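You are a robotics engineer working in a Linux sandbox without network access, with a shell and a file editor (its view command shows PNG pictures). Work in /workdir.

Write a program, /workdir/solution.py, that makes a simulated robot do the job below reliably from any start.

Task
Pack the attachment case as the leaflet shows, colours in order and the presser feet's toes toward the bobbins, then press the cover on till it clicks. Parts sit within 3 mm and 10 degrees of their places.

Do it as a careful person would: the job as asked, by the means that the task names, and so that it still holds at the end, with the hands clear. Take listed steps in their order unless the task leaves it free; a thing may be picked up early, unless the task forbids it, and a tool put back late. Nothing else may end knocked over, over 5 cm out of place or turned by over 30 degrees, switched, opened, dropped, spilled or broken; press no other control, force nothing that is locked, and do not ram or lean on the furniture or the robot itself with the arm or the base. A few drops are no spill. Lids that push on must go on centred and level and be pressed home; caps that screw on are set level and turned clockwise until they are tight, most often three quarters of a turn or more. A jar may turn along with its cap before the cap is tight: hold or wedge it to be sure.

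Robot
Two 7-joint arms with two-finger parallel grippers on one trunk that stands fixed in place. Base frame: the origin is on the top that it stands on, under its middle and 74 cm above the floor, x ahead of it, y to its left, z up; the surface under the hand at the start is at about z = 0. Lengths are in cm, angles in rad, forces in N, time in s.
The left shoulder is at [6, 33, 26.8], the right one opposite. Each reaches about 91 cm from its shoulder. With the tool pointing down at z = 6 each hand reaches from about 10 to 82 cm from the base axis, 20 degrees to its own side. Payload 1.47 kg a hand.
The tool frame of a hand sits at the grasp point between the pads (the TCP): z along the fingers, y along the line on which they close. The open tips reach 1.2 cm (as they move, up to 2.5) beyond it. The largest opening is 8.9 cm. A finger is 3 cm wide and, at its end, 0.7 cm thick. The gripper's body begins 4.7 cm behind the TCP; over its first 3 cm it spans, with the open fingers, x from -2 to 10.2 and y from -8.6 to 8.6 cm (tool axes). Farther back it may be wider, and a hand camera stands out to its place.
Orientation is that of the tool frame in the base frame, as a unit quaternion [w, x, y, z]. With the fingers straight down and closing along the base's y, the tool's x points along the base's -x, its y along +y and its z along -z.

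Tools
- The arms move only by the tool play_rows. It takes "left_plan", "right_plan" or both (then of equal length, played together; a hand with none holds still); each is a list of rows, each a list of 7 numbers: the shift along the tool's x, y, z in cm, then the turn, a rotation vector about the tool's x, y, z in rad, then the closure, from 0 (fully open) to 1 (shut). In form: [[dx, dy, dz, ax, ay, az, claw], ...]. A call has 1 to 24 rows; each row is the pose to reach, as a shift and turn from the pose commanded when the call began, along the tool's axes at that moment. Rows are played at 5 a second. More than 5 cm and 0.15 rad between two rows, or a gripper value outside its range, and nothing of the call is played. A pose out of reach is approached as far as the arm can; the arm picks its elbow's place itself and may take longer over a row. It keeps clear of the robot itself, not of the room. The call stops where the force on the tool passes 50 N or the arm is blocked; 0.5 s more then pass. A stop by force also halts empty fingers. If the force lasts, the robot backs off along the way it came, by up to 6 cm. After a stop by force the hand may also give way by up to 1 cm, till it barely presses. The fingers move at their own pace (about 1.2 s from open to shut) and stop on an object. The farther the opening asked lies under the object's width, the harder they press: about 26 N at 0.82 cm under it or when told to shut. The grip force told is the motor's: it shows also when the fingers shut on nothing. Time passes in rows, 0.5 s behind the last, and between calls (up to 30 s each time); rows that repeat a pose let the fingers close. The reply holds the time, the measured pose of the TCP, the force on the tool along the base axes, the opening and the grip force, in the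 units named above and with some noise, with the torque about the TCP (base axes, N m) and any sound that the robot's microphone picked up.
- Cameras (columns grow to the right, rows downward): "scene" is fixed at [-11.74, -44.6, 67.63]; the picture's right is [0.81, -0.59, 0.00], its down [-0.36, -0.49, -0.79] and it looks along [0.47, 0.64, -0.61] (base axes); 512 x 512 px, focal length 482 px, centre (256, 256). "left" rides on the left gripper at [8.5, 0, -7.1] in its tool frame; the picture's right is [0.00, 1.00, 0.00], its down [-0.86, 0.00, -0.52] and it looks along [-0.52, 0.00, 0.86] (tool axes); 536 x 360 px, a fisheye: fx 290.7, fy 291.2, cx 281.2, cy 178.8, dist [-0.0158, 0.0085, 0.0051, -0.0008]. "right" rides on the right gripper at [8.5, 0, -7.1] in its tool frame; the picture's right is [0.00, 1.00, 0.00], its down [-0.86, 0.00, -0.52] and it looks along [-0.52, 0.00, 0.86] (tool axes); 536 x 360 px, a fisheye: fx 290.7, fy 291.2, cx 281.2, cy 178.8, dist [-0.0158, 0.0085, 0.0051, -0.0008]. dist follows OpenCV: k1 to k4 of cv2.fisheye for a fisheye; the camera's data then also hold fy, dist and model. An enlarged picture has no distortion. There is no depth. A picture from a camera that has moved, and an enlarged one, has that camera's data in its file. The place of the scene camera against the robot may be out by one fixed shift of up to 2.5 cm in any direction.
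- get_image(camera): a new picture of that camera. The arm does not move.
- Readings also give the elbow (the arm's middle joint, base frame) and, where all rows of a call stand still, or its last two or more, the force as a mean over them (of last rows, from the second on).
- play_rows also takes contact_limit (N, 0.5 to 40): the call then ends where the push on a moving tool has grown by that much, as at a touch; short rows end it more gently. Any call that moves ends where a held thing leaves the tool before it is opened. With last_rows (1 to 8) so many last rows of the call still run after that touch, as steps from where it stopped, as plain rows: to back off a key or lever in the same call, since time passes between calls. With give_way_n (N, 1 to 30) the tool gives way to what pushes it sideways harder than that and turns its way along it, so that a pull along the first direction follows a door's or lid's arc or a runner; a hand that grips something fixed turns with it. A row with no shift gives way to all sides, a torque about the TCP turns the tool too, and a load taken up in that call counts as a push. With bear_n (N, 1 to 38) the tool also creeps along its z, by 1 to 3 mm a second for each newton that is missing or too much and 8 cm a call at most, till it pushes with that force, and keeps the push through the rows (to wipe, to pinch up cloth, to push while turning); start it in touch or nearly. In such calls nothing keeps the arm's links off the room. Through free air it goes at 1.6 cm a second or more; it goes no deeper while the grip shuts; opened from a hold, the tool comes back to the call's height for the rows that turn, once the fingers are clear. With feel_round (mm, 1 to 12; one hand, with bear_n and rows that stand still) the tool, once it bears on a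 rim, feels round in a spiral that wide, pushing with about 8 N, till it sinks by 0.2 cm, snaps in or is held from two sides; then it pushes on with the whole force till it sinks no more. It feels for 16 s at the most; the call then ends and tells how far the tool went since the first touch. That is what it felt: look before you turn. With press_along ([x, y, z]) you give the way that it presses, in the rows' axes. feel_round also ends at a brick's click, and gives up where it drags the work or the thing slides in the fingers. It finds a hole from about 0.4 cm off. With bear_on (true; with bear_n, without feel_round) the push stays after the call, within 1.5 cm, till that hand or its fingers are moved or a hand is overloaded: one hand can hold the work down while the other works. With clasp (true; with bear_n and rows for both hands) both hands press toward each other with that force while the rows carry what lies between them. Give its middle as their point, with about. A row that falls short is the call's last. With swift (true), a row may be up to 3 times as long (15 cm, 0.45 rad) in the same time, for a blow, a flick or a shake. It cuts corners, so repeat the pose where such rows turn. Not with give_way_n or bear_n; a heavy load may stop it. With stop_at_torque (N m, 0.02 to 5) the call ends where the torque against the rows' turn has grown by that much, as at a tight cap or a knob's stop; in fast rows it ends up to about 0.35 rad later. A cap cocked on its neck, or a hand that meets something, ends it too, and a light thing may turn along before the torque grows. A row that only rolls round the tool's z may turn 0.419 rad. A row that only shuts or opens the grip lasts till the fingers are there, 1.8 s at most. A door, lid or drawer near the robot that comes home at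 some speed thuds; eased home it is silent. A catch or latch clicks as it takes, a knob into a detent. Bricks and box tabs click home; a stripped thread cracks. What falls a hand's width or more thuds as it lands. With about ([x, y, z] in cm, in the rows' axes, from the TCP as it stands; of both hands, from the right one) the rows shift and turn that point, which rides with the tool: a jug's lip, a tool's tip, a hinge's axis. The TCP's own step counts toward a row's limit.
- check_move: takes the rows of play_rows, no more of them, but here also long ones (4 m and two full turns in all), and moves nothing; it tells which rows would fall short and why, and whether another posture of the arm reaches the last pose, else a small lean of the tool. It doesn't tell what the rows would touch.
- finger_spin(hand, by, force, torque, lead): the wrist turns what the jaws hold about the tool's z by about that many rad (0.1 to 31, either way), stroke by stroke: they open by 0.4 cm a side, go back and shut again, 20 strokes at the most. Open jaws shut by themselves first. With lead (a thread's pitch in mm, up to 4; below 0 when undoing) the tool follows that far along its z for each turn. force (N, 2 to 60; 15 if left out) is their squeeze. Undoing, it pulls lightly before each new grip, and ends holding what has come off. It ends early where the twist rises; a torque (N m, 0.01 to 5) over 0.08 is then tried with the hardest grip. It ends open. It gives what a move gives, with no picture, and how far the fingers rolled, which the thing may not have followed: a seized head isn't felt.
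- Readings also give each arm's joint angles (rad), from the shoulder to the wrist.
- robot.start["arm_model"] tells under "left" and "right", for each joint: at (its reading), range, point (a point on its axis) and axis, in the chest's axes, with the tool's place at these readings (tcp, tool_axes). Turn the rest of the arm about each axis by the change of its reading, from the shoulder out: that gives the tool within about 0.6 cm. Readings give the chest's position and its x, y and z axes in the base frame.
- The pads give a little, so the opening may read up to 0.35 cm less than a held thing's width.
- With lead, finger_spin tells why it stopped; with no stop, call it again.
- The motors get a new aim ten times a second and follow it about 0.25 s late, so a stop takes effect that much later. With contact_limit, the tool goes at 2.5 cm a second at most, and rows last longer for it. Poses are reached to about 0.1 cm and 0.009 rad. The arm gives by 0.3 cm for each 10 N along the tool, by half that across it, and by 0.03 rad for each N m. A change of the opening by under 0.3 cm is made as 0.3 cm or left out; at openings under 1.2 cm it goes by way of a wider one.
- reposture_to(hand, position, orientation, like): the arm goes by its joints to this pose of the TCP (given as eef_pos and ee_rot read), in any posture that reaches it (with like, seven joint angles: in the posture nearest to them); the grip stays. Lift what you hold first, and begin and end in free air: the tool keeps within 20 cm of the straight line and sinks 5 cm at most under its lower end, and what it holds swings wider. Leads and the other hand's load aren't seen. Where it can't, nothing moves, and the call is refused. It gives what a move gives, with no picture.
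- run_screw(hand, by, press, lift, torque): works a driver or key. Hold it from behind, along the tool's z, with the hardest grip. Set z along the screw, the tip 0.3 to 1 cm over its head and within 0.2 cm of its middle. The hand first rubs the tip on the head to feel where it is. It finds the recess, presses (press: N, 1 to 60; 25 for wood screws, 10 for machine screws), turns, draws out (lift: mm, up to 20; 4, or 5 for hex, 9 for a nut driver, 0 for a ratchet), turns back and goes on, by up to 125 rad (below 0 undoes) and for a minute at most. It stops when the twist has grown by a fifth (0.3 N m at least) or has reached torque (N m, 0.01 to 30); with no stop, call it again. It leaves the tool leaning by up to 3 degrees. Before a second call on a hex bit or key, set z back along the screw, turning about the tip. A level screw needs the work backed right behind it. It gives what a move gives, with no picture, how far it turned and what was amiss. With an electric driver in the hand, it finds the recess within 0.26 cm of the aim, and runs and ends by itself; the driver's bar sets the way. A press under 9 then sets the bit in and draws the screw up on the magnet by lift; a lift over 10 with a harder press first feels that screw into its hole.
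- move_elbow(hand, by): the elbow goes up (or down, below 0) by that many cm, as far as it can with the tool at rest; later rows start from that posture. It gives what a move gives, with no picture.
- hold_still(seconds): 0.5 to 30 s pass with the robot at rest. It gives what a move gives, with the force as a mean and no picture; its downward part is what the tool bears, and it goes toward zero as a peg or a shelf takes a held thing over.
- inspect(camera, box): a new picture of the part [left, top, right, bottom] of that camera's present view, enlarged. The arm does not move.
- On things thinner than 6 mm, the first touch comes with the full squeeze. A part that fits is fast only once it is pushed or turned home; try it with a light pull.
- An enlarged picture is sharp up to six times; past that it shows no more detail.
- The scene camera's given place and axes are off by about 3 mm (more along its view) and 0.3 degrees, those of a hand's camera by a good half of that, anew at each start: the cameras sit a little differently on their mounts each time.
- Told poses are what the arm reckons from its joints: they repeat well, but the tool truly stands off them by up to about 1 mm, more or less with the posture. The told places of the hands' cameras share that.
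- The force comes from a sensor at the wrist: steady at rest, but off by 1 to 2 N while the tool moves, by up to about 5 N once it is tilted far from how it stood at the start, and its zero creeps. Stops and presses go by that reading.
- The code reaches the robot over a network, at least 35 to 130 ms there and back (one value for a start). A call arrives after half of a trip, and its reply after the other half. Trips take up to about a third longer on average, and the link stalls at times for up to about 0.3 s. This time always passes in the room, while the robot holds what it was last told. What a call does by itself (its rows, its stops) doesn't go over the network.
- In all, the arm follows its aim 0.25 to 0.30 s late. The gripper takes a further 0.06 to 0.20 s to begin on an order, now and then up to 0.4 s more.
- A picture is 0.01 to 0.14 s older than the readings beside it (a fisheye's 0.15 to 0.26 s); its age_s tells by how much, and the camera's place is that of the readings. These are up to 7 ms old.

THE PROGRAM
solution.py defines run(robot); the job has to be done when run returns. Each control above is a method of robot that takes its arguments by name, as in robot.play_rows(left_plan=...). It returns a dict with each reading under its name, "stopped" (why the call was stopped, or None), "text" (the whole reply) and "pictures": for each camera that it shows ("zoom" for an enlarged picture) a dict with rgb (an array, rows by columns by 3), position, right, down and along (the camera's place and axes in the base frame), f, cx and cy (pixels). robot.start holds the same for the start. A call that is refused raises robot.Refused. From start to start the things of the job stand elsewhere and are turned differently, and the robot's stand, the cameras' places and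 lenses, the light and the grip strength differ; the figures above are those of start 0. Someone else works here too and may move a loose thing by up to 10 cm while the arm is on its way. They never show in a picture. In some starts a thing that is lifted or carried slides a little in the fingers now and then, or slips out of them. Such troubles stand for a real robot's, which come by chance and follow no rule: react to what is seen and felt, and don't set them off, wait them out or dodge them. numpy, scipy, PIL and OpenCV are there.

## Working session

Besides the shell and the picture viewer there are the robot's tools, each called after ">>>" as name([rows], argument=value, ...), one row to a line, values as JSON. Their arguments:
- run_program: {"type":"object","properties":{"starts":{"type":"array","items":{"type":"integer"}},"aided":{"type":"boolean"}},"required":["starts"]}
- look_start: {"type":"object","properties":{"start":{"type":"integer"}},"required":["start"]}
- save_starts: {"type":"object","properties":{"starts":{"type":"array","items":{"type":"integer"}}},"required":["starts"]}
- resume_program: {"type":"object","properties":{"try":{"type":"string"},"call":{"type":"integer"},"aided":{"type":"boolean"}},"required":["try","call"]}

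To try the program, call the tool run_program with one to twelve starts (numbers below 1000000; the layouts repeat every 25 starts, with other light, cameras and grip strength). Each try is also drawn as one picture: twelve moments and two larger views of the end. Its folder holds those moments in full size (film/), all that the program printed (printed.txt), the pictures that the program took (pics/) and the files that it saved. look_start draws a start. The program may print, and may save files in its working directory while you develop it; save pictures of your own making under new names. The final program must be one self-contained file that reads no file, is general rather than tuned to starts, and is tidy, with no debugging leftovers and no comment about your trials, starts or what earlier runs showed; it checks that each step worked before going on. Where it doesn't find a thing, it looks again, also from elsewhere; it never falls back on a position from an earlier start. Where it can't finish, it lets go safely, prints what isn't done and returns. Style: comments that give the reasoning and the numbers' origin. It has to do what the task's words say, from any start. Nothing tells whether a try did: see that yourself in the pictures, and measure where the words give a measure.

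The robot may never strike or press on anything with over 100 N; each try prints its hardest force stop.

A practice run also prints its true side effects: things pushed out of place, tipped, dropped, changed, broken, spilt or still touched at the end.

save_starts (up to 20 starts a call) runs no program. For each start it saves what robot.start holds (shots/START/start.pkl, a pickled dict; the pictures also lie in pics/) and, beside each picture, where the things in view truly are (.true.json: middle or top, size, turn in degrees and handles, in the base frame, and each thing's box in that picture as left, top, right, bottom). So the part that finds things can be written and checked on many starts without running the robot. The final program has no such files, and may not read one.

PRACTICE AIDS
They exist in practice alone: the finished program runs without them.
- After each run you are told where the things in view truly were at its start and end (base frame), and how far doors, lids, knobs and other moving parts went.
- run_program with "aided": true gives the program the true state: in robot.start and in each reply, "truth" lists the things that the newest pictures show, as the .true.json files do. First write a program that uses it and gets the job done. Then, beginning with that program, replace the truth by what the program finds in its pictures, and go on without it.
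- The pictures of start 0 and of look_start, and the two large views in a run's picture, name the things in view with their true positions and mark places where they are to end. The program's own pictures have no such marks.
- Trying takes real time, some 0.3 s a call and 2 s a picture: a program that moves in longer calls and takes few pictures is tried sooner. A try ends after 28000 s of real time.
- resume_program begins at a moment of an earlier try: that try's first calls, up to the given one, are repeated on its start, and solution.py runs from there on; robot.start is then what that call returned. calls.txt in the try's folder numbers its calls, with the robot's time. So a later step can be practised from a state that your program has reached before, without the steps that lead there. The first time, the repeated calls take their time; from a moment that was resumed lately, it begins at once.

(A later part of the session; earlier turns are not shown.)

```bash
cd /workdir && cat src/i_job.py src/z_debug.py
```

```text
# ----------------------------------------------------------------------------
# The job
# ----------------------------------------------------------------------------

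SQUEEZE = 0.8  # asked under a part's width, this gives the full 26 N
PATIENCE = 12  # steps for one thing; one that lands upside down after a slip takes about six


class Job:
    def __init__(self, robot):
        self.arms = [Arm(robot, name) for name in ("left", "right")]
        _ST["arms"] = self.arms  # DBG
        self.scout = Scout(self.arms)
        self.room, self.planner = self.scout.room, Planner(self.scout)
        self.parts, self.cover, self.case = self.scout.parts, self.scout.cover, self.scout.case
        self.load = None  # the plan whose part is in the hand
        self.blocked = None  # the part for which a neighbour was taken away; it has to go first
        self.reviewed = False

    def begin(self):
        tag("start")  # DBG
        for arm in self.arms:
            self.room.take_in(Chart(arm.view(arm.robot.start["pictures"][arm.name])))
            arm.go(shifted(arm.T, (HIGH - arm.T[2, 3]) * EZ), 4.5)
        self.scout.survey()

    def work(self):
        """Takes step after step, each chosen from what is known by then."""
        while (thing := self.next_thing()) is not None:
            thing.steps += 1
            try:
                self.step(thing)
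            except Mishap as trouble:
                print(f"{thing.name}: {trouble}")
                log("MISHAP", thing.name, trouble)  # DBG
                self.recover(thing)

    def next_thing(self):
        due = sorted((part for part in self.parts if not part.packed), key=lambda part: part is not self.blocked)
        due = due or [self.cover]
        if self.case.T is None:
            due = [self.case]
        return next((thing for thing in due if not thing.packed and thing.steps < PATIENCE), None)

    def step(self, thing):
        log("==", thing.name, thing.T is not None and thing.place.round(2))  # DBG
        if thing.T is None:
            self.look_for(thing)
        elif thing is self.cover and self.scout.covered():
            self.shift_cover()
        elif thing is self.cover and not self.reviewed:
            self.scout.review()
            self.reviewed = all(part.packed for part in self.parts)
        elif choice := self.planner.to_seat(thing):
            self.move(choice, self.seat)
        else:
            # No one grip does it: it lies on its side, in a tight place, or out of the packing arm's reach.
            self.move(self.planner.to_table(thing) or self.make_room(thing), self.set_down)

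    def look_for(self, thing):
        if not self.scout.search(thing):
            # It may have been taken for another part, so those are looked for afresh; three rounds are enough.
            for part in self.parts:
                if not part.packed and part.hue == thing.hue:
                    part.lose()
            thing.steps += PATIENCE // 3
            print(f"{thing.name}: it was not found")

    def shift_cover(self):
        """A cover that fell into its seat only needs pressing; else it is taken off, and the parts are checked anew."""
        choice = self.planner.to_table(self.cover) or self.make_room(self.cover)
        # With one side on the foam a corner is 0.57 cm up.
        if self.scout.off_seat(self.cover, self.cover.T) > 0.45:
            self.move(choice, self.set_down)
        elif plan := self.pick(*choice):
            # The fall may have snapped it home already, so no click need come.
            self.press(plan.arm)
            self.release(plan, LOOSE, 3.5)
            self.cover.packed = True

    def make_room(self, part):
        for neighbour in self.planner.in_the_way(part):
            if choice := self.planner.to_table(neighbour):
                # It may lean on the neighbour, so it is looked at afresh.
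                self.blocked = part
                part.lose()
                return choice
        part.lose()
        raise Mishap("no arm can take it where it lies")

    def recover(self, thing):
        """Empties the hand, and looks whether things round the thing are still as they were."""
        self.reviewed = False
        try:
            if self.load:
                self.put_away(self.load)
            if thing.T is not None:
                for arm in islice(self.scout.visit(self.scout.around(thing.place * (1, 1, 0), 30)), 1):
                    self.scout.look_round(arm, [])
        except Mishap as trouble:
            print(f"{thing.name}: {trouble}")
            log("MISHAP in recovery", thing.name, trouble)  # DBG

    # --- taking, carrying and setting down

    def move(self, choice, let_go):
        plan = self.pick(*choice)
        if plan:
            self.bring(plan)
            let_go(plan)

    def pick(self, plan, way):
        """Takes hold of the part; returns the plan with the grip as it came out, or None to plan anew."""
        arm, part, grip, _ = plan
        arm.asked = min(grip.width + grip.spare, OPEN)
        arm.sweep(way)
        arm.raise_elbow()
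        before, T = part.T, self.scout.see_again(arm, part)
        if T is None:
            part.lose()
            raise Mishap("it is not where it was")
        part.T, take = T, T @ grip.tool
        if norm(turn_of(inverse(before) @ T)) > 0.35 or self.planner.crowding(take, arm.asked, [part]) == np.inf:
            log("replan")  # DBG
            return None
        part.failed.append(take)
        arm.go(backed(take, HOVER - 1))
        if arm.feel(take, 0.5, 5):
            arm.go(backed(take, HOVER))
            raise Mishap("the fingers met something on their way down")
        arm.set_gap(grip.width - SQUEEZE)
        log("gripped", arm.gap, (inverse(take) @ arm.T)[:3, 3], arm.force)  # DBG
        # The pads give, so the opening reads about 1 mm under the width.
        if abs(arm.gap + 0.1 - grip.width) > 0.4:
            self.release(plan, grip.spare, HOVER)
            part.lose()
            raise Mishap("the jaws did not close on it as they should")
        part.failed.pop()
        part.packed = False
        self.reviewed &= part is self.cover
        # The jaws have drawn it to their middle, and square if they close on flat sides.
        tool = grip.tool @ pose((inverse(take) @ arm.T)[:3, 3] * (1, 0, 1))
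        self.load = plan._replace(grip=grip._replace(tool=tool))
        return self.load

    def loaded(self, move, *arguments):
        """Makes a move, and goes on only if the jaws are still held apart by their load."""
        arm, part, grip, _ = self.load
        try:
            return move(*arguments)
        finally:
            part.T = arm.T @ inverse(grip.tool)
            if arm.gap < grip.width - 0.6 or "left the tool" in (arm.stopped or ""):
                log("DROP", part.name, part.place, arm.gap)  # DBG
                self.load = None
                part.lose()
                arm.set_gap(grip.width + LOOSE)
                raise Mishap("it slipped out of the fingers")

    def bring(self, plan):
        way = self.planner.carry(plan, plan.arm.T, plan.arm.joints)
        if way is None:
            plan.part.failed.append(plan.arm.T)
            raise Mishap("no way was found to carry it")
        log("carry", len(way), "top %.1f" % (max(T[2, 3] for T in way) - plan.arm.T[2, 3]))  # DBG
        self.loaded(plan.arm.sweep, way)

    def release(self, plan, spare, back):
        self.load = None
        plan.arm.set_gap(plan.grip.width + spare)
        plan.arm.go(backed(plan.arm.T, back), 1.2)

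    def set_down(self, plan):
        arm, part, grip, goal = plan
        self.loaded(arm.feel, shifted(goal @ grip.tool, -0.3 * EZ), 0.2, 3)
        log("set down", (part.T - goal)[:3, 3], "lean %.2f" % lean_of(part.T), "fall %.2f" % part.body.lowest(part.T))  # DBG
        if part.standing and abs(part.body.lowest(part.T)) < 0.3:
            part.T = upright(*part.T[:2, 3], 0, yaw_of(part.T))
        else:
            part.lose()
        self.release(plan, SPARES[0], HOVER)

    def put_away(self, plan):
        """Sets the load down on a free place or, if there is no way to one, on what is under it."""
        arm, part, grip, _ = plan
        places = self.planner.free_places(arm, part) if self.case.T is not None else []
        for _, away in sorted(self.planner.gives(arm, part, grip, self.planner.table_goals(arm, part, grip, places)), key=first):
            if way := self.planner.carry(away, arm.T, arm.joints):
                self.loaded(arm.sweep, way)
                self.set_down(away)
                break
        else:
            self.loaded(arm.feel, shifted(arm.T, -part.body.lowest(part.T) * EZ), 0.3, 3)
            self.release(plan, LOOSE, HOVER)
        # It may have sat otherwise in the fingers than was thought.
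        part.lose()

    # --- into the seat

    def seat(self, plan):
        arm, part, grip, goal = plan
        on_case = inverse(self.case.T) @ self.scout.seat_for(part, goal)
        # How far above its seat a thing meets the peg's tip, the pocket's rim or, for the cover, the foam's edge.
        rim = (PEG_TOP if part.on_peg else FOAM_TOP) - part.seat[2, 3]
        nudge = 0.15 if part is self.cover else POCKET_PLAY
        # The arm's scatter alone lands it on the rim now and then; only later tries assume that the look is off.
        for x, y in ((0, 0), (0, 0), (-1, 0), (1, 0), (0, -1), (0, 1)):
            held = self.look_at_seat(plan._replace(goal=self.case.T @ on_case))
            target = self.case.T @ on_case @ inverse(held) @ pose((x * nudge, y * nudge, 0))
            if part is self.cover:
                # It is put in line while its rim is still above the oil bottle's tip.
                self.loaded(arm.go, shifted(target, 4.8 * EZ))
            self.loaded(arm.go, shifted(target, (rim + 0.3) * EZ))
            arm.heard = ""
            self.loaded(arm.feel, shifted(target, -0.4 * EZ), 0.1, 2.5)
            short = arm.T[2, 3] - target[2, 3]
            log("probe", part.name, "short %.2f" % short, "side", (arm.T - target)[:2, 3], arm.force)  # DBG
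            # On a rim it stops 3.5 mm short or more. The cover rests on its catch, 2 mm short.
            if short < 0.3 and self.press(arm) if part is self.cover else short < 0.17:
                break
            self.loaded(arm.go, self.planner.over(plan._replace(goal=self.case.T @ on_case)), 1.0)
        else:
            raise Mishap("it does not go into its seat")
        part.T = self.case.T @ on_case
        self.release(plan, LOOSE, 3.5)
        if part is self.cover:
            part.packed = True
            return
        tag(("after", part.name, part.T))  # DBG
        if not self.scout.in_seat(part, arm.zoom(part.place, 3.5)):
            self.scout.study(part)

    def look_at_seat(self, plan):
        """Finds the case, and the load's pose in the tool frame, from one stand: so the arm's errors cancel."""
        arm, part, grip, goal = plan
        tag(("seat", part.name, inverse(grip.tool)))  # DBG
        view = arm.zoom(goal[:3, 3], 14 if part is self.cover else 8)
        view.screens.append((part.shape, part.T))
        if not self.scout.fit_case(view, self.case.T, 0.45, exact=part is not self.cover):
            self.loaded(arm.go, shifted(arm.T, 12 * EZ))
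            if not self.scout.find_case(arm, arm.look()):
                self.case.lose()
            raise Mishap("the case is not where it was")
        tag(("held", part.name, inverse(grip.tool)))  # DBG
        if part is not self.cover:
            view = arm.zoom(part.place, 3)
        del view.screens[1:]
        tips = arm.T @ pose((0, 0, tip_reach(grip.width)))
        spin = 0.1 if part.round and part.alike else 0.004
        # As gripped it can only be off along the pads. Slid in them it may also be lower, or tipped;
        # one picture tells that less well, so it has to fit clearly better.
        fits = [(0.03, fit(part.shape, shifted(part.T, tips[:3, 0] * x), [view], (0.15, 0.08, 0.01, 0.004, 0.006, spin), 0.08, tips))
                for x in (0, -0.12, 0.12)]
        fits += [(0, fit(part.shape, shifted(part.T, -z * EZ), [view], (0.4, 0.08, 0.4, 0.004, 0.15, spin), 0.1, tips))
                 for z in (0, 0.2, 0.45)]
        score, T = max(((bonus + support(part.shape, T, view), T) for bonus, T in fits), key=first)
        D = inverse(tips) @ T @ inverse(part.T) @ tips  # DBG
        log("held fit", view.n, "%.2f" % score, D[:3, 3], turn_of(D))  # DBG
        if score < 0.5 or lean_of(T) > 0.15:
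            raise Mishap("it has turned in the fingers")
        return inverse(arm.T) @ T

    def press(self, arm):
        """Presses until the catch clicks; with the 5 N that the arm's lag adds, the second try reaches 45 N."""
        for newtons in (28, 40):
            # The arm gives by 0.3 cm for each 10 N, and the fingers slide until their tips bear on the top.
            arm.feel(shifted(arm.T, -1.9 * EZ), 0.1, newtons)
            log("press", newtons, arm.T[:3, 3], arm.force, arm.heard, arm.stopped)  # DBG
            if "snap" in arm.heard or "click" in arm.heard:
                return True
        return False

    def finish(self):
        """Lets go of what is held, and takes both hands up and aside."""
        for arm in self.arms:
            try:
                if self.load:
                    self.put_away(self.load)
                self.room.rise(arm)
                self.room.park(arm)
            except Mishap as trouble:
                print(f"{arm.name} arm: {trouble}")


def run(robot):
    job = Job(robot)
    try:
        job.begin()
        job.work()
    except Mishap as trouble:
        print("Given up:", trouble)
    job.finish()
    undone = [part.name for part in job.parts if not part.packed] + ["cover"] * (not job.cover.packed)
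    print("Not done: " + ", ".join(undone) if undone else "All parts are packed, and the cover has clicked home.")


import pickle as _pk
_LF = open("log.txt", "w"); _PF = open("z.pkl", "wb"); _ST = {"tag": "", "n": 0, "arms": []}
np.set_printoptions(suppress=True, linewidth=200, precision=3)
def log(*a):
    print("%6.1f" % max([x.time for x in _ST["arms"]] + [0]), *a, file=_LF, flush=True)
def tag(t): _ST["tag"] = t
def keep(arm, view):
    p = {k: v for k, v in view.data.items() if k != "rgb"}
    p.update(png=cv2.imencode(".png", view.data["rgb"])[1], tag=_ST["tag"], T=arm.T, mount=arm.mount, gap=arm.gap, arm=arm.name, q=arm.joints, n=_ST["n"], time=arm.time)
    view.n = _ST["n"]; _ST["n"] += 1
    _pk.dump(p, _PF); _PF.flush()
```

```bash
cd /workdir && cat src/g_scout.py
```

```text
# ----------------------------------------------------------------------------
# Keeping track of where everything is
# ----------------------------------------------------------------------------

SURE, LIKELY = 0.6, 0.36  # merits: wrong shapes stay under the first, and few right ones under the second
NEARBY = 72  # the job's parts lie within this of the case; the winder's own bobbins, 80 cm off and more, don't


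def solve_mount(sights):
    """The mount and the case's pose that suit all (tool pose, case in the camera's frame) pairs."""
    def errors(x):
        # Spreads: the mount's as described, the table's height, and one sight's scatter.
        terms = [x[:3] / 0.4, x[3:6] / 0.004, x[8:9] / 0.05]
        for tool, seen in sights:
            off = inverse(upright(*x[6:])) @ tool @ MOUNT @ pose(x[:3], x[3:6]) @ seen
            terms += [off[:3, 3] / 0.025, turn_of(off) / 0.0025]
        return np.concatenate(terms)

    case = sights[-1][0] @ MOUNT @ sights[-1][1]
    x = least_squares(errors, [0] * 6 + [*case[:2, 3], 0, yaw_of(case)], loss="soft_l1").x
    log("mount", len(sights), x, errors(x)[7:].reshape(-1, 6).std(0))  # DBG
    return MOUNT @ pose(x[:3], x[3:6]), upright(*x[6:])


class Scout:
    def __init__(self, arms):
        self.arms = arms
        self.parts, self.cover = job_parts(), job_cover()
        self.case = job_case(self.parts)
        self.room = Room(arms, [self.case, self.cover, *self.parts])
        self.untouched = True  # until then all parts stand as they were laid out

    def missing(self, least=SURE):
        return [thing for thing in self.room.things if thing.merit < least]

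    def on_case(self, point, margin=0.0):
        return self.case.T is not None and within(*apply(inverse(self.case.T), point)[:2], 21 + 2 * margin, 14.6 + 2 * margin)

    def covered(self):
        """Whether the cover lies on the case, or may have fallen there; a cover's edge on its base lifts it by 0.5 cm."""
        if self.cover.T is not None:
            return self.cover.T[2, 3] > 0.3 and self.on_case(self.cover.place, 13)
        return self.cover.last_seen is not None and self.on_case(self.cover.last_seen, 13)

    def seat_for(self, part, like):
        return part.aligned(self.case.T @ part.seat, like)

    def off_seat(self, part, T):
        """How far the farthest corner of a part at T is from its place."""
        return norm(apply(T, part.body.hull) - apply(self.seat_for(part, T), part.body.hull)).max()

    def screened(self, view, part, point):
        """The view, knowing what hides a part at a point. The cover hides nothing."""
        near = [t for t in (self.case, *self.parts) if t is not part and t.T is not None and t.body.distance(apply(inverse(t.T), point)) < 6]
        view.screens[1:] = [(thing.body, thing.T) for thing in near]
        return view

    # --- places to look from

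    def activate(self, arm):
        """Readies an arm for close work."""
        self.room.park(self.room.other(arm))
        arm.parked = False
        if not arm.calibrated and self.case.T is not None:
            self.calibrate(arm)

    def visit(self, lookouts):
        """Goes to one after another of those (arm, pose) pairs that it can reach, and yields the arm."""
        for arm, T in lookouts:
            # The other arm is sent aside only if that would open a way.
            if self.room.posture(arm, T) is not None and (self.room.other(arm).parked or self.room.way_to(arm, T, alone=True)):
                self.activate(arm)
                if self.room.travel(arm, T):
                    yield arm

    def by_turn(self):
        return sorted(self.arms, key=lambda arm: arm.parked)

    def around(self, point, distance):
        """Lookouts on a point from several sides: 25 degrees off the vertical or, by a wall, more aslant and farther off."""
        for (tilts, far), arm in product((((0.1, 0.5), 1), ((-0.2, 0.85), 1), ((0.1, -0.3, 0.95), 1.5)), self.by_turn()):
            for tilt, twist in product(tilts, (1.0, -1.0, 2.4, -2.4, 0, 2.85, -2.85)):
                T = arm.aimed(point, twist, tilt, far * distance)
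                if self.room.in_sight(point + 0.5 * EZ, apply(T, MOUNT[:3, 3])):
                    yield arm, T

    def overview(self):
        """With a tilt of 0.3 a picture from up high spans about 1 m by 60 cm; three turns fill the circle."""
        return [(arm, hand_pose((x, arm.side * y, HIGH), yaw, 0.3)) for x, y in ((34, 23), (44, 4), (24, 8), (50, 24), (32, 46))
                for arm in self.arms[::-1] for yaw in (PI, PI / 2, -PI / 2)]

    # --- looking for what is missing

    def survey(self):
        """The first look round, with both hands up high: it finds the walls, the leaflet and the things."""
        charts, zoomed, lookouts = [], [], self.overview()
        for arm in self.arms:
            # The first look only turns the wrist, since the walls are not known yet.
            if self.room.travel(arm, hand_pose((*arm.T[:2, 3], HIGH), PI, 0.2), TALL + 3):
                charts.append(self.take_in(arm, zoomed))
        while True:
            # A side wall shows only from its own side. Four looks at the least show what is behind tall things.
            unseen = {-1, 1} - {np.sign(chart.view.eye[1]) for chart in charts if abs(chart.view.eye[1]) > 18}
            wanting = len(charts) < 4 or (len(charts) < 8 and (unseen or not self.room.leaflet))
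            if not wanting and not self.missing(SURE if len(charts) < 7 else LIKELY):
                break
            lookouts.sort(key=lambda lookout: lookout[0].side not in unseen or abs(lookout[1][1, 3]) < 20)
            reached = next((i for i, (arm, T) in enumerate(lookouts) if self.room.travel(arm, T, TALL + 3)), None)
            if reached is None:
                break
            charts.append(self.take_in(lookouts.pop(reached)[0], zoomed))
            if 4 <= len(charts) <= 8 and self.case.T is not None:
                # It stands by the case. Walls are as pale as paper, and the winder has a leaflet too.
                points = charts[0].points
                score, T = spot_leaflet(charts, (self.room.within_walls(points) > 0) & (norm(points - self.case.place) < 45))
                self.room.leaflet = [(leaflet_body(), T)] if score > 0.65 else []
                log("leaflet", score, T[:2, 3], np.degrees(yaw_of(T)))  # DBG
        for thing in self.missing(LIKELY):
            thing.lose()
        log("survey", len(charts), self.room.low, self.room.high, *["\n   %s %.2f %s" % (t.name, t.merit, None if t.T is None else (t.T[:3, 3].round(2), round(np.degrees(yaw_of(t.T))))) for t in self.room.things])  # DBG
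        for thing in self.room.things:
            thing.merit = float(thing.T is not None)
        # Seen from above at a slant, a known thing hides up to 7 cm of table round it.
        self.room.bare |= heights_of(self.room.fixed() + self.room.loose(), 7) > 0
        self.room.mark_clutter()
        self.untouched = False

    def search(self, thing):
        """Looks for a thing round where it was last, then everywhere; returns whether it was found."""
        if thing is self.cover and self.covered() and self.study_cover():
            return True
        if thing in self.parts and thing.last_seen is not None and self.on_case(thing.last_seen):
            # A part that fills its own pocket doesn't stand out as a stray.
            views = self.close_looks(thing, apply(self.case.T @ thing.seat, thing.middle))
            score, T = self.by_seat(thing, views) if views else (0, None)
            if score:
                self.note(thing, T)
                return True
        near = [] if thing.last_seen is None else self.around(thing.last_seen * (1, 1, 0), 30)
        rest = [lookout for arm in self.by_turn() for lookout in self.overview() if lookout[0] is arm]
        zoomed = []
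        for lookouts, most in ((near, 4), (rest, None)):
            for arm in islice(self.visit(lookouts), most):
                self.look_round(arm, zoomed)
                if thing.T is not None:
                    return True
        return False

    def look_round(self, arm, zoomed):
        """Takes in a picture, and has a close look at each part that turned up in it."""
        self.take_in(arm, zoomed)
        self.room.mark_clutter()
        for part in self.missing():
            if part.T is not None:
                self.study(part)

    def take_in(self, arm, zoomed):
        """Finds what is missing in one picture, with an enlarged one of each find; returns its chart."""
        tag("survey")  # DBG
        view = arm.look()
        table, chart = Chart(view), Chart(view, 0.8)
        self.room.take_in(table)
        for part in self.parts:
            if part.T is not None and not self.untouched and not part.packed and chart.empty_at(part.place):
                log("gone", part.name)  # DBG
                part.lose()
        specks = self.look_at_case(arm, view)
        self.look_at_cover(arm, view)
        known = [thing for thing in self.room.things if thing not in self.missing()]
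        specks = chart.specks([(thing.body, thing.T) for thing in known]) + specks
        for speck in specks if self.case.T is not None else ():
            wanted = [part for part in self.missing() if part in self.parts]
            if (wanted and norm(speck - self.case.place) < NEARBY and self.room.in_sight(speck, view.eye)
                    and sum(norm(speck - point) < 2.5 for point in zoomed) < 3):
                zoomed.append(speck)
                self.identify(arm, speck, wanted)
        return table

    def identify(self, arm, speck, wanted):
        """Tells which part a speck is. Parts that are known to be elsewhere compete too: they look much alike."""
        tag(("speck", speck))  # DBG
        view = self.screened(arm.zoom(speck, 4.5), None, speck) if not self.untouched else arm.zoom(speck, 4.5)
        floor = FOAM_TOP * self.on_case(speck)
        near = norm(np.indices(view.image.shape[1::-1]).T - view.pixels(speck)) < 1.5 * view.scale_at(speck)
        # Of two parts with one name, the one that is less sure gets the find.
        kinds = {part.name: part for part in sorted(self.parts, key=lambda p: p.merit, reverse=True)}.values()
        kinds = [part for part in kinds if hued(view, part.hue)[near].mean() > 0.06]
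        finds = [(*locate(part, view, upright(*speck[:2], floor), 2.0), part) for part in kinds]
        if not self.untouched:
            finds += [(*tumbled(part, [view], speck, floor), part) for part in kinds if part in wanted]
        log("speck", speck, *["%s %.2f" % (f[2].name, f[0]) for f in finds])  # DBG
        score, T, part = max(finds, key=first, default=(0, None, None))
        if part not in wanted:
            return
        # Any grey corner fits bare metal fairly well, so a weak fit counts only for a colour or where it is expected.
        expected = self.untouched or part.hue is not None or (part.last_seen is not None and norm(speck - part.last_seen) < 20)
        if score < (LIKELY / 2 if expected else SURE - 0.05):
            return
        rivals = [p for p in self.parts if p.T is not None and norm(p.place - apply(T, part.middle)) < (2 if self.untouched else 0.8)]
        if score > max(p.merit for p in [part, *rivals]):
            for rival in rivals:
                rival.lose()
            # Once parts may have tumbled, one picture from afar is not enough to be sure.
            part.T, part.merit = T, score if self.untouched else score * SURE

    def study(self, part):
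        """Two close looks from different sides tell how a part lies, and whether that is in its seat."""
        near, rough, floor = part.place, part.T, FOAM_TOP * self.on_case(part.place)
        tag(("study", part.name, part.T))  # DBG
        views = self.close_looks(part, near)
        # With no lookout in reach, the find from afar has to do.
        score, T = tumbled(part, views, near, floor, [rough]) if views else (part.merit / SURE, rough)
        part.lose()
        if floor and views:
            score, T = max((score, T), self.by_seat(part, views), key=first)
        if views and score < 0.7:
            # With so many more poses to choose from, some fit better by chance; hence the handicap.
            propped = tumbled(part, views, near, floor, propped=True)
            score, T = propped if propped[0] > score + 0.08 else (score, T)
        if part.on_peg and T[2, 2] < 0:
            T = turned(T, apply(T, part.middle), PI * T[:3, 0])
        log("study", part.name, len(views), "%.2f" % score, "at", apply(T, part.middle), "lean %.2f" % lean_of(T), "lowest %.2f" % part.shape.lowest(T))  # DBG
        if score > (0.45 if len(views) > 1 else SURE):
            self.note(part, T)

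    def close_looks(self, part, point):
        return [self.screened(arm.zoom(point, 4), part, point) for arm in islice(self.visit(self.around(point, 21)), 2)]

    def note(self, part, T):
        """Takes a fitted pose for true. The table's height is known better than a fit tells it."""
        if abs(part.shape.lowest(T)) < 0.25:
            level = upright(*apply(T, part.middle)[:2], part.middle[2], yaw_of(T)) @ pose(-part.middle)
            T = level if lean_of(T) < 0.12 else shifted(T, -part.shape.lowest(T) * EZ)
        part.packed = self.is_seated(part, T)
        part.T, part.merit = self.case.T @ part.seat if part.packed else T, 1.0

    def is_seated(self, part, T):
        # The task allows 3 mm; on the rim, a corner is 3.5 mm up.
        return self.case.T is not None and self.off_seat(part, T) < 0.27

    def by_seat(self, part, views):
        """Merit and pose of a part that is in its seat or rides on its rim; the merit is 0 unless that is sure."""
        seat = self.case.T @ part.seat
        # The freer fit has to be clearly better.
        fits = [(0.08, fit(part.shape, seat, views, (0.06, 0.06, 0.02, 0.005, 0.005, 0.03), 0.1)),
                (0, fit(part.shape, seat, views, (0.2, 0.2, 0.2, 0.1, 0.1, 0.15), 0.2))]
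        score, T = max(((bonus + joint_merit(part, T, views), T) for bonus, T in fits), key=first)
        log("in seat", part.name, views[0].n, "%.2f %.2f" % (score, self.off_seat(part, T)))  # DBG
        return score * (score > SURE), T

    def in_seat(self, part, view):
        """Whether one picture shows a part in its seat; if so, it counts as packed."""
        score, T = self.by_seat(part, [self.screened(view, part, part.place)])
        if score and self.is_seated(part, T):
            self.note(part, T)
            return True
        return False

    def see_again(self, arm, part):
        """A close look just before the grip: the part's exact pose, or None if it is not there."""
        if part is self.cover:
            return self.fit_cover(arm, part.T)
        tag(("pick", part.name, part.T))  # DBG
        view = self.screened(arm.zoom(part.place, 4), part, part.place)
        score, T = locate(part, view, part.T, 1.5)
        log("pick fit", view.n, "%.2f" % score, (T - part.T)[:3, 3], round(wrap(yaw_of(T) - yaw_of(part.T)), 2))  # DBG
        # A part that was told from afar may be one of its like; on the case it has had a close look already.
        doubtful = score < 0.7 and part.standing and not self.on_case(part.place)
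        rivals = [p for p in self.parts if doubtful and p.hue == part.hue and p.name != part.name]
        if score < 0.4 or any(locate(rival, view, part.T, 1.5)[0] > score + 0.1 for rival in rivals):
            return None
        return part.aligned(T, part.T) if part.standing else T

    # --- the case and the cover

    def set_case(self, T):
        self.case.T, self.case.merit = T, 1.0
        for thing in self.room.things:
            if thing.packed:
                thing.T = T @ thing.seat

    def fit_case(self, view, rough, least=0.4, exact=False):
        """Whether a picture shows the case within about 1 cm of rough; if so, its pose is taken from it.

        For exact work its height and tilt are free to take up the errors of arm and camera, and packed parts,
        which have play, don't count. Else they do: from afar or through the cover, a full case's outline is faint.
        """
        if exact:
            view.screens += [(part.body, rough @ part.seat) for part in self.parts if part.packed]
        level = upright(*rough[:2, 3], 0, yaw_of(rough))
        score, T = refine(case_shape(self.parts, not exact), level, view, 0.06, not exact)
        log("case fit", view.n, "%.2f" % score, T[:3, 3], turn_of(T @ pose(turn=PI / 2 * EZ)))  # DBG
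        if score > least:
            self.set_case(T)
        return score > least

    def find_case(self, arm, view):
        """Whether the case shows anywhere in a whole picture."""
        score, rough = spot_case(view, self.parts)
        log("spot case", score, rough[:2, 3])  # DBG
        # With parts in their seats its two ends look alike from afar.
        return score > 0.3 and any(self.fit_case(arm.zoom(rough[:3, 3], 14), T, 0.55, exact=self.untouched)
                                   for T in (rough, rough @ pose(turn=PI * EZ)))

    def look_at_case(self, arm, view):
        """Makes sure of the case's place if it is in the picture; returns where strays lie on it."""
        if self.case.T is None:
            self.find_case(arm, view)
        if self.case.T is None or self.untouched or self.covered():
            return []
        if view.sees(apply(self.case.T, self.case.body.hull)).mean() < 0.95:
            return []
        tag("case")  # DBG
        close = arm.zoom(self.case.place, 13)
        if self.fit_case(close, self.case.T):
            return strays(close, self.case.T, self.parts)
        if not self.find_case(arm, view):
            self.case.lose()
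        return []

    def fit_cover(self, arm, rough):
        """The cover's exact pose if it is within about 1 cm of rough, else None."""
        tag("cover")  # DBG
        score, T = refine(self.cover.shape, rough, arm.zoom(apply(rough, 5 * EZ), 14), 0.12)
        log("cover fit", "%.2f" % score, T[:3, 3], turn_of(T))  # DBG
        return T if score > 0.5 else None

    def look_at_cover(self, arm, view):
        """Finds the cover if it stands on the table; from afar its height is less sure than the table's."""
        if self.cover.T is None:
            score, rough = spot_cover(view)
            T = self.fit_cover(arm, rough) if score > 0.5 else None
            if T is not None:
                self.cover.T, self.cover.merit = upright(*T[:2, 3], 0, yaw_of(T)), 1.0

    def study_cover(self):
        """Whether two looks show how the cover lies round where it was last."""
        near = self.cover.last_seen * (1, 1, 0) + 7 * EZ
        tag(("study cover", near))  # DBG
        views = [arm.zoom(near, 17) for arm in islice(self.visit(self.around(near, 30)), 2)]
        score, T = fallen_cover(self.cover, views, near) if len(views) == 2 else (0, None)
        log("study cover", [v.n for v in views], "%.2f" % score, T is not None and (T[:3, 3], T[:3, 2], yaw_of(T)))  # DBG
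        if score > 0.5:
            self.cover.T, self.cover.merit = T, 1.0
        return score > 0.5

    def calibrate(self, arm):
        """Finds how the camera sits on its mount: seen from all round, the case must stay in one place."""
        tag("cal")  # DBG
        sights, way = [], -np.sign(arm.twist(arm.T))
        for twist, tilt, distance in ((-2.2, 0.5, 26), (-1.1, 0.1, 22), (0, 0.5, 20), (1.1, 0.1, 28), (2.2, 0.4, 23)):
            # A case that is far off or very near is in reach only with another tilt.
            poses = (arm.aimed(self.case.place, way * twist, t, distance) for t in (tilt, -0.15, 0.9))
            if any(self.room.posture(arm, T) is not None and self.room.travel(arm, T) for T in poses):
                view = arm.zoom(self.case.place, 13)
                if not self.fit_case(view, self.case.T, exact=True):
                    self.case.lose()
                    raise Mishap("the case is not where it was")
                sights.append((arm.T, inverse(view.camera) @ self.case.T))
        arm.calibrated = True
        if len(sights) >= 2:
            arm.mount, T = solve_mount(sights)
            self.set_case(T)

    def review(self):
        """Makes sure that all parts are still in their seats; one that two looks don't show there is studied."""
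        doubtful = list(self.parts)
        tag("review")  # DBG
        for arm in islice(self.visit(self.around(self.case.place, 23)), 2):
            view = arm.zoom(self.case.place, 13)
            if not self.fit_case(view, self.case.T):
                self.case.lose()
                raise Mishap("the case is not where it was")
            doubtful = [part for part in doubtful if not self.in_seat(part, view)]
            if not doubtful:
                break
        for part in doubtful:
            self.study(part)
```

```bash
cd /workdir && cat sim.py; grep -v "rollout failed" v/sim_12_0.txt | cut -c1-200 | head -70
```

```text
"""Kinematic stand-in for the robot, with true poses for perception: checks the planner on all layouts."""
from lib import *
import lib, sys, time, traceback
LOG=[]
def _log(*a): LOG.append(' '.join(str(x) for x in a))
lib.log=_log; lib.keep=lambda *a:None
class Ref(Exception): pass
class Dummy: n=0; screens=[]
class Sim:
    Refused=Ref
    def __init__(s,n,rng,slip):
        s.start=load(n); s.rng=rng; s.slip=slip; s.t=0; s.hits=[]; s.drops=0
        tr=truth(n); s.parts=job_parts(); s.cover=job_cover(); s.case=job_case(s.parts)
        P=lambda t: upright(*t['centre'][:2],0,np.radians(t['yaw']))
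        by=lambda k:[t for t in tr if t['name'].endswith(k)]
        s.case.T=P(by('attachment case')[0]) if by('attachment case') else upright(26,{6:8.5,12:13.5}[n%25],0,-PI/2)
        c=s.case.T[:3,3]
        s.cover.T=P(by('cover')[0]) if by('cover') else upright(c[0]-8,c[1]+31,0,-1.5)
        pools={k:[t for t in by(k) if norm(np.array(t['centre'])-c)<70] for k in('plastic bobbin','bobbin case','pack','zip foot','gliding foot','hemming foot','oil bottle','seam guide')}
        for p in s.parts:
            k='plastic bobbin' if p.on_peg else 'pack' if p.lettered else p.name
            p.T=P(pools[k].pop(0)) if pools[k] else None
        for p in s.parts:
            while p.T is None:
                T=upright(c[0]+rng.uniform(-5,10),c[1]+rng.uniform(-45,-20),0,rng.uniform(-3,3))
                if all(q.T is None or norm((q.T-T)[:3,3])>6 for q in s.parts): p.T=T
        lf=by('case leaflet'); s.leaf=P(lf[0])@pose((0,-9.75,0)) if lf else upright(c[0]+16,c[1],0,-PI/2)
        s.low,s.high=np.array([-np.inf,c[1]-98]),c[:2]+(37.5,64.5)
        s.things=[s.case,s.cover,*s.parts]
        s.arms={k:Arm(s,k) for k in('left','right')}; s.held=None
        for a in s.arms.values(): a.limits=np.array(s.start['arm_model'][a.name]['range']).T+np.array([[-1],[1]])*OFF_STOPS*0.9; a.T=a.chain(a.joints)[0]
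        s.stand=stand_shape(); s.leafb=leaflet_body(); s.maxj3=0
    def reply(s,stopped=None,heard=None):
        r=dict(stopped=stopped,heard=heard,time=s.t,text='every row is in reach')
        for k,a in s.arms.items():
            q=Rotation.from_matrix(a.T[:3,:3]).as_quat()
            r.update({k+'_eef_pos':a.T[:3,3],k+'_ee_rot':q[[3,0,1,2]],k+'_joint angles':a.joints,k+'_finger_gap':a.gap,k+'_contact_force':np.zeros(3)})
        return r
    def floor(s,p):
        l=apply(inverse(s.case.T),p.place)
        if not within(l[0],l[1],21,14.6): return 0
        return p.seat[2,3] if norm(l[:2]-p.seat[:2,3])<0.2 and lean_of(p.T)<0.1 else FOAM_TOP
    def settle(s,p,tumble=False):
        m=p.place
        for k in range(200):
            if tumble and p is not s.cover:
                st=stances(p,False); S=upright(0,0,0,s.rng.uniform(-PI,PI))@st[s.rng.integers(min(len(st),6))]; at=m+s.rng.normal(0,2.5,3)
            else:
                at=m; d=-p.T[2,:3]; lim=0.7 if not p.on_peg else 1.1
                if p.on_peg and d[2]>0: p.T=turned(p.T,m,PI*p.T[:3,0]); d=-p.T[2,:3]
                e=ConvexHull(p.body.hull).equations[:,:3]; best=-EZ if lean_of(p.T)<lim else e[(e@d).argmax()]
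                w=p.T[:3,:3]@best; S=turned(p.T,m,unit(np.cross(w,-EZ)+1e-9)*np.arccos(np.clip(-w[2],-1,1)))
                if tumble: at=m+s.rng.normal(0,0.3*k,3)
            p.T=shifted(S,at-apply(S,p.middle)); p.T=shifted(p.T,(s.floor(p)-p.body.lowest(p.T))*EZ)
            pts=apply(p.T,p.body.skin(0.3))
            if not tumble or (p.place[0]>5 and all(b.distance(apply(inverse(T),pts)).min()>-0.02 for b,T in [(q.body,q.T) for q in s.things if q is not p]+[(s.leafb,s.leaf),(s.stand,np.eye(4))])): break
        if tumble: _log('SIMDROP',p.name,p.place,'lean %.2f'%lean_of(p.T),'floor',s.floor(p))
    def play_rows(s,contact_limit=None,**pl):
        (k,rows),=pl.items(); a=s.arms[k[:-5]]; T0=a.T; assert len(rows)<=24; last=np.eye(4)
        for r in rows:
            st=pose(r[:3],r[3:6]); assert norm((st-last)[:3,3])<=5 and norm(turn_of(inverse(last)@st))<=0.15; last=st
            T=T0@st; q=a.solve(a.joints,T,12); s.t+=0.2
            if q is None: s.hits.append('IK '+a.name); _log('IKFAIL',a.joints,(T-a.T)[:3,3]); return s.reply()
            a.joints=q; a.T=T; s.body(a); want=OPEN*(1-r[6]); s.maxj3=max(s.maxj3,abs(q[2]))
            if s.held and s.held[0] is a:
                _,p,rel=s.held; p.T=T@rel
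                if want>a.gap: s.held=None; s.settle(p)
                elif contact_limit and min(p.body.lowest(p.T)-s.floor(p),gripper_shape(a.gap).lowest(T))<=0.02: return s.reply('as was asked','snap' if contact_limit>10 else None)
                elif not contact_limit and p.body.lowest(p.T)>1.9 and s.rng.random()<s.slip/25 and s.drops<4:
                    s.held=None; s.drops+=1; s.settle(p,True); a.gap=want; return s.reply('the held thing left the tool')
            if not(s.held and s.held[0] is a):
                for p in s.things[1:]:
                    if want<a.gap and norm(p.place-T[:3,3])<5:
                        l=apply(inverse(T@pose((0,0,tip_reach(want+0.8))))@p.T,p.body.skin(0.15)); l=l[(abs(l[:,0])<1.5)&(l[:,2]<0)&(abs(l[:,1])<a.gap/2)]
                        if len(l) and np.ptp(l[:,1])>want: s.held=(a,p,inverse(T)@p.T); want=np.ptp(l[:,1])-0.1; break
                a.gap=want
            pts=apply(T,hand_points(round(a.gap,1),1.0)); mine=s.held[1] if s.held else None
            if pts[:,2].min()<-0.25: s.hits.append('table')
            for name,b,B in [(q.name,q.body,q.T) for q in s.things if q is not mine]+[('leaflet',s.leafb,s.leaf),('stand',s.stand,np.eye(4))]:
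                l=apply(inverse(B),pts); lo,hi=b.bounds; l=l[((l>lo)&(l<hi)).all(1)]
                if len(l) and b.distance(l).min()<-0.1: s.hits.append(name); _log('HIT',name)
        return s.reply()
    def check_move(s,**pl): return s.reply()
    def reposture_to(s,hand,position,orientation,like):
        a=s.arms[hand]; q=a.solve(np.array(like),a.T,20,np.arange(7)!=2); s.t+=1.2
        if q is None: raise Ref('no')
        a.joints=q; s.body(a); return s.reply()
    def body(s,a):
        B=a.links(a.joints)
        if min((s.high+1-B[:,:2]).min(),s.leafb.distance(apply(inverse(s.leaf),B)).min())<5.5: s.hits.append('ARM '+a.name)
    def move_elbow(s,hand,by):
        a=s.arms[hand]; q=a.posture(a.T)
        if q is not None: a.joints=q
        return s.reply()
def patch(sim):
    true=lambda sc,t: sim.things[sc.room.things.index(t)]
    Arm.zoom=lambda *a: Dummy()
    Scout.screened=lambda s,v,*a:v
    def begin(job):
        sc=job.scout
        for a in job.arms: a.read(sim.reply()); a.go(shifted(a.T,(HIGH-a.T[2,3])*EZ),4.5)
        for t in sc.room.things: t.T,t.merit=true(sc,t).T,1.0
        r=sc.room; r.low,r.high,r.leaflet=sim.low,sim.high,[(leaflet_body(),sim.leaf)]; r.bare[:]=True; sc.untouched=False
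    Job.begin=begin
    def take_in(sc,arm,zoomed):
        V=View(sim.start['pictures'][arm.name],arm.T@MOUNT,[(gripper_shape(arm.gap),arm.T),(sim.leafb,sim.leaf)])
        for t in sc.missing():
            if V.sees(true(sc,t).place[None])[0]: t.T,t.merit=true(sc,t).T,(0.5 if t in sc.parts else 1)
    Scout.take_in=take_in; Room.mark_clutter=lambda s:None
    def seated(sc,part,T): return norm(apply(T, part.shape.hull) - apply(sc.seat_for(part, T), part.shape.hull)).max() < 0.2
    Scout.seated=seated
    def by_seat(sc,p,v):
        T=true(sc,p).T; return float(sc.off_seat(p,T)<0.8),T
    Scout.by_seat=by_seat
    def study_cover(sc):
        n=len(list(islice(sc.visit(sc.around(sc.cover.last_seen*(1,1,0)+7*EZ,30)),2)))
        if n<2: sim.hits.append('cviews%d'%n)
        if norm((sim.cover.place-sc.cover.last_seen)[:2])>6: return False
        sc.cover.T,sc.cover.merit=sim.cover.T,1.0; return True
    Scout.study_cover=study_cover
    def study(sc,p):
        n=len(list(islice(sc.visit(sc.around(p.place,21)),2))); _log('study views',n)
        if n<2: sim.hits.append('views%d'%n)
        sc.note(p,true(sc,p).T)
    Scout.study=study
    Scout.see_again=lambda sc,arm,p:(p.aligned(true(sc,p).T,p.T) if p.standing else true(sc,p).T) if norm(true(sc,p).place-p.place)<1.5 else None
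    Scout.fit_case=lambda *a,**k:True
    def cal(sc,arm):
        n=0;way=-np.sign(arm.twist(arm.T))
        for tw,ti,d in ((-2.2,0.5,26),(-1.1,0.1,22),(0,0.5,20),(1.1,0.1,28),(2.2,0.4,23)):
            n+=any(sc.room.posture(arm,T) is not None and sc.room.travel(arm,T) for T in (arm.aimed(sc.case.place,way*tw,t,d) for t in (ti,-0.15,0.9)))
        arm.calibrated=True
        if n<4: sim.hits.append('cal%d'%n)
    Scout.calibrate=cal
    Job.look_at_seat=lambda job,plan: inverse(plan.grip.tool)
def trial(n,seed,slip):
    LOG.clear(); sim=Sim(n,np.random.default_rng(seed),slip); patch(sim); t=time.process_time()
    lib.print=_log
    job=Job(sim); lib._ST['arms']=[]
    try: job.begin(); job.work(); job.finish()
    except BaseException: _log(traceback.format_exc()); print(traceback.format_exc()[-600:])
    bad=[t.name for t,u in zip(job.room.things[1:],sim.things[1:]) if not(t.packed and job.scout.seated(t,u.T))]
    open('v/sim_%d_%d.txt'%(n,seed),'w').write('\n'.join(LOG))
    opts=[l for l in LOG if l.startswith('option')]
    print(n,seed,'BAD '+str(bad) if bad else 'ok','t %d cpu %d'%(sim.t,time.process_time()-t),'steps',sum(t.steps for t in job.room.things),'max',max(t.steps for t in job.room.things),'drops',sim.drops,'puts',sum(l.startswith('set down') for l in LOG),'failopt',sum(l.endswith('None') for l in opts),'parks',sum(l.startswith('parked') for l in LOG),'j3 %.1f'%sim.maxj3,'top',max(float(l.split()[-1]) for l in LOG if l.startswith('carry')),'mis',sum(l.startswith('MISHAP') for l in LOG),set(sim.hits) or '',flush=True)
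if __name__=='__main__':
    slip=float(sys.argv[1]); seed=int(sys.argv[2])
    for n in sys.argv[3:]: trial(int(n),seed,slip)
== red bobbin [11.5   4.4   0.45]
parked left 1.0 40 36.0
elbow right 0.96 0.00 [-1.104 -0.427  0.595] [-0.338 -0.337  0.   ] [-0.001 -0.     0.   ]
no route right [ 41.6 -45.5  36. ] [24.5 16.  16.9] [-0.338 -0.337  0.     2.002  0.001  1.476  2.802]
elbow right 0.31 0.00 [0.583 0.279 0.617] [1.166 0.229 0.   ] [-0.002 -0.     0.001]
no route right [11.5  4.4  3.9] [21.5 21.   7.3] [ 1.425  0.083 -0.     2.585  0.     0.473  0.43 ]
option right red bobbin cost 0.9 w 2.10 1.4 lean 0.00 put 0.00 twists -0.43 -0.24 goal [21.5 21.   1.6] None
no route right [11.5  4.4  3.9] [21.5 21.   7.3] [ 1.425  0.084 -0.     2.585  0.     0.473  1.478]
option right red bobbin cost 1.3 w 2.10 1.4 lean 0.00 put 0.00 twists -1.48 0.28 goal [21.5 21.   1.6] None
no route right [11.5  4.4  3.9] [21.5 21.   7.3] [ 1.425  0.084 -0.     2.585  0.     0.473  1.478]
option right red bobbin cost 1.4 w 2.10 1.4 lean 0.00 put 0.00 twists -1.48 -1.29 goal [21.5 21.   1.6] None
no route right [11.5  4.4  3.9] [21.5 21.   7.3] [ 1.425  0.083 -0.     2.585  0.     0.473  0.43 ]
option right red bobbin cost 1.5 w 2.10 1.4 lean 0.00 put 0.00 twists -0.43 -1.82 goal [21.5 21.   1.6] None
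no route right [11.5  4.4  3.9] [21.5 21.   7.3] [ 1.425  0.083 -0.     2.585  0.     0.473  0.954]
option right red bobbin cost 1.5 w 2.10 1.4 lean 0.00 put 0.00 twists -0.95 -0.77 goal [21.5 21.   1.6] None
no route right [11.5  4.4  3.9] [21.5 21.   7.3] [ 1.425  0.083 -0.     2.585  0.     0.473  0.954]
option right red bobbin cost 1.7 w 2.10 1.4 lean 0.00 put 0.00 twists -0.95 -2.34 goal [21.5 21.   1.6] None
elbow right 0.44 0.00 [0.639 0.497 0.456] [1.015 0.458 0.   ] [-0. -0.  0.]
option right red bobbin cost 2.3 w 2.08 1.4 lean 0.00 put -0.00 twists -0.95 -1.00 goal [ 40.5 -21.5   0. ] 25
gripped 1.9821500798100637 [-0. -0. -0.] [0. 0. 0.]
carry 21 top 3.4
set down [-0.     0.    -0.112] lean 0.00 fall -0.11
== red bobbin [ 40.5  -21.5    0.45]
no route right [ 40.5 -21.5   3.9] [21.5 21.   7.3] [ 0.322  0.045 -0.     2.636  0.     0.461  0.476]
option right red bobbin cost 0.3 w 2.10 1.4 lean 0.00 put 0.00 twists -0.48 -0.24 goal [21.5 21.   1.6] None
no route right [ 40.5 -21.5   3.9] [21.5 21.   7.3] [ 0.322  0.045 -0.     2.636  0.     0.461 -0.047]
option right red bobbin cost 0.4 w 2.10 1.4 lean 0.00 put 0.00 twists 0.05 0.28 goal [21.5 21.   1.6] None
no route right [ 40.5 -21.5   3.9] [21.5 21.   7.3] [ 0.322  0.045 -0.     2.636  0.     0.461  2.047]
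option right red bobbin cost 0.4 w 2.10 1.4 lean 0.00 put 0.00 twists -2.05 -1.82 goal [21.5 21.   1.6] None
no route right [ 40.5 -21.5   3.9] [21.5 21.   7.3] [ 0.322  0.045 -0.     2.636  0.     0.461  0.476]
option right red bobbin cost 0.8 w 2.10 1.4 lean 0.00 put 0.00 twists -0.48 -1.82 goal [21.5 21.   1.6] None
no route right [ 40.5 -21.5   3.9] [21.5 21.   7.3] [ 0.322  0.045 -0.     2.636  0.     0.461  1.   ]
option right red bobbin cost 1.0 w 2.10 1.4 lean 0.00 put 0.00 twists -1.00 -0.77 goal [21.5 21.   1.6] None
no route right [ 40.5 -21.5   3.9] [21.5 21.   7.3] [ 0.322  0.045 -0.     2.636  0.     0.461  1.524]
option right red bobbin cost 1.1 w 2.10 1.4 lean 0.00 put 0.00 twists -1.52 0.28 goal [21.5 21.   1.6] None
no route right [ 40.5 -21.5   3.9] [21.5 21.   7.3] [ 0.322  0.045 -0.     2.636  0.     0.461  1.   ]
option right red bobbin cost 1.1 w 2.10 1.4 lean 0.00 put 0.00 twists -1.00 -2.34 goal [21.5 21.   1.6] None
no route right [ 40.5 -21.5   3.9] [21.5 21.   7.3] [ 0.322  0.045 -0.     2.636  0.     0.461  1.524]
option right red bobbin cost 1.2 w 2.10 1.4 lean 0.00 put 0.00 twists -1.52 -1.29 goal [21.5 21.   1.6] None
no route right [ 40.5 -21.5   3.9] [21.5 21.   7.3] [ 0.322  0.045 -0.     2.636  0.     0.461  2.047]
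option right red bobbin cost 1.2 w 2.10 1.4 lean 0.00 put 0.00 twists -2.05 -0.24 goal [21.5 21.   1.6] None
no route right [ 40.5 -21.5   3.9] [21.5 21.   7.3] [ 0.321  0.045 -0.     2.636  0.     0.461 -1.095]
option right red bobbin cost 1.3 w 2.10 1.4 lean 0.00 put 0.00 twists 1.09 -0.24 goal [21.5 21.   1.6] None
no route right [ 40.5 -21.5   3.9] [21.5 21.   7.3] [ 0.321  0.045 -0.     2.636  0.     0.461 -1.618]
option right red bobbin cost 1.5 w 2.10 1.4 lean 0.00 put 0.00 twists 1.62 0.28 goal [21.5 21.   1.6] None
no route right [ 40.5 -21.5   3.9] [21.5 21.   7.3] [ 0.322  0.045 -0.     2.636  0.     0.461 -0.047]
option right red bobbin cost 1.9 w 2.10 1.4 lean 0.00 put 0.00 twists 0.05 -1.29 goal [21.5 21.   1.6] None
no route right [ 40.5 -21.5   3.9] [21.5 21.   7.3] [ 0.321  0.045 -0.     2.636  0.     0.461 -0.571]
option right red bobbin cost 2.0 w 2.10 1.4 lean 0.00 put 0.00 twists 0.57 -0.77 goal [21.5 21.   1.6] None
no route right [ 40.5 -21.5   3.9] [21.5 21.   7.3] [ 0.321  0.045 -0.     2.636  0.     0.461 -1.095]
option right red bobbin cost 2.1 w 2.10 1.4 lean 0.00 put 0.00 twists 1.09 -1.82 goal [21.5 21.   1.6] None
no route right [ 40.5 -21.5   3.9] [21.5 21.   7.3] [ 0.322  0.045 -0.     2.635  0.     0.461  2.571]
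option right red bobbin cost 2.3 w 2.10 1.4 lean 0.00 put 0.00 twists -2.57 -2.34 goal [21.5 21.   1.6] None
no route right [ 40.5 -21.5   3.9] [21.5 21.   7.3] [ 0.321  0.045 -0.     2.636  0.     0.461 -0.571]
option right red bobbin cost 2.4 w 2.10 1.4 lean 0.00 put 0.00 twists 0.57 -2.34 goal [21.5 21.   1.6] None
no route right [ 40.5 -21.5   3.9] [21.5 21.   7.3] [ 0.321  0.045 -0.     2.635  0.     0.461 -2.142]
option right red bobbin cost 2.5 w 2.10 1.4 lean 0.00 put 0.00 twists 2.14 2.37 goal [21.5 21.   1.6] None
no route right [ 40.5 -21.5   3.9] [21.5 21.   7.3] [ 0.321  0.045 -0.     2.636  0.     0.461 -1.618]
option right red bobbin cost 3.2 w 2.10 1.4 lean 0.00 put 0.00 twists 1.62 -1.29 goal [21.5 21.   1.6] None
no route right [ 40.5 -21.5   3.9] [21.5 21.   7.3] [ 0.321  0.045 -0.     2.635  0.     0.461 -2.142]
option right red bobbin cost 3.3 w 2.10 1.4 lean 0.00 put 0.00 twists 2.14 -0.77 goal [21.5 21.   1.6] None
no route right [ 40.5 -21.5   3.9] [21.5 21.   7.3] [ 0.322  0.045 -0.     2.635  0.     0.461  2.571]
option right red bobbin cost 3.5 w 2.10 1.4 lean 0.00 put 0.00 twists -2.57 -0.77 goal [21.5 21.   1.6] None
option right red bobbin cost 1.3 w 2.08 1.4 lean 0.00 put -0.00 twists -1.00 -1.00 goal [ 40.5 -21.5   0. ] 6
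gripped 1.982149914798966 [0. 0. 0.] [0. 0. 0.]
carry 4 top 2.0
set down [-0.     0.    -0.112] lean 0.00 fall -0.11
== red bobbin [ 40.5  -21.5    0.45]
no route right [ 40.5 -21.5   3.9] [21.5 21.   7.3] [ 0.322  0.045 -0.     2.636  0.     0.461  0.476]
option right red bobbin cost 0.3 w 2.10 1.4 lean 0.00 put 0.00 twists -0.48 -0.24 goal [21.5 21.   1.6] None
```

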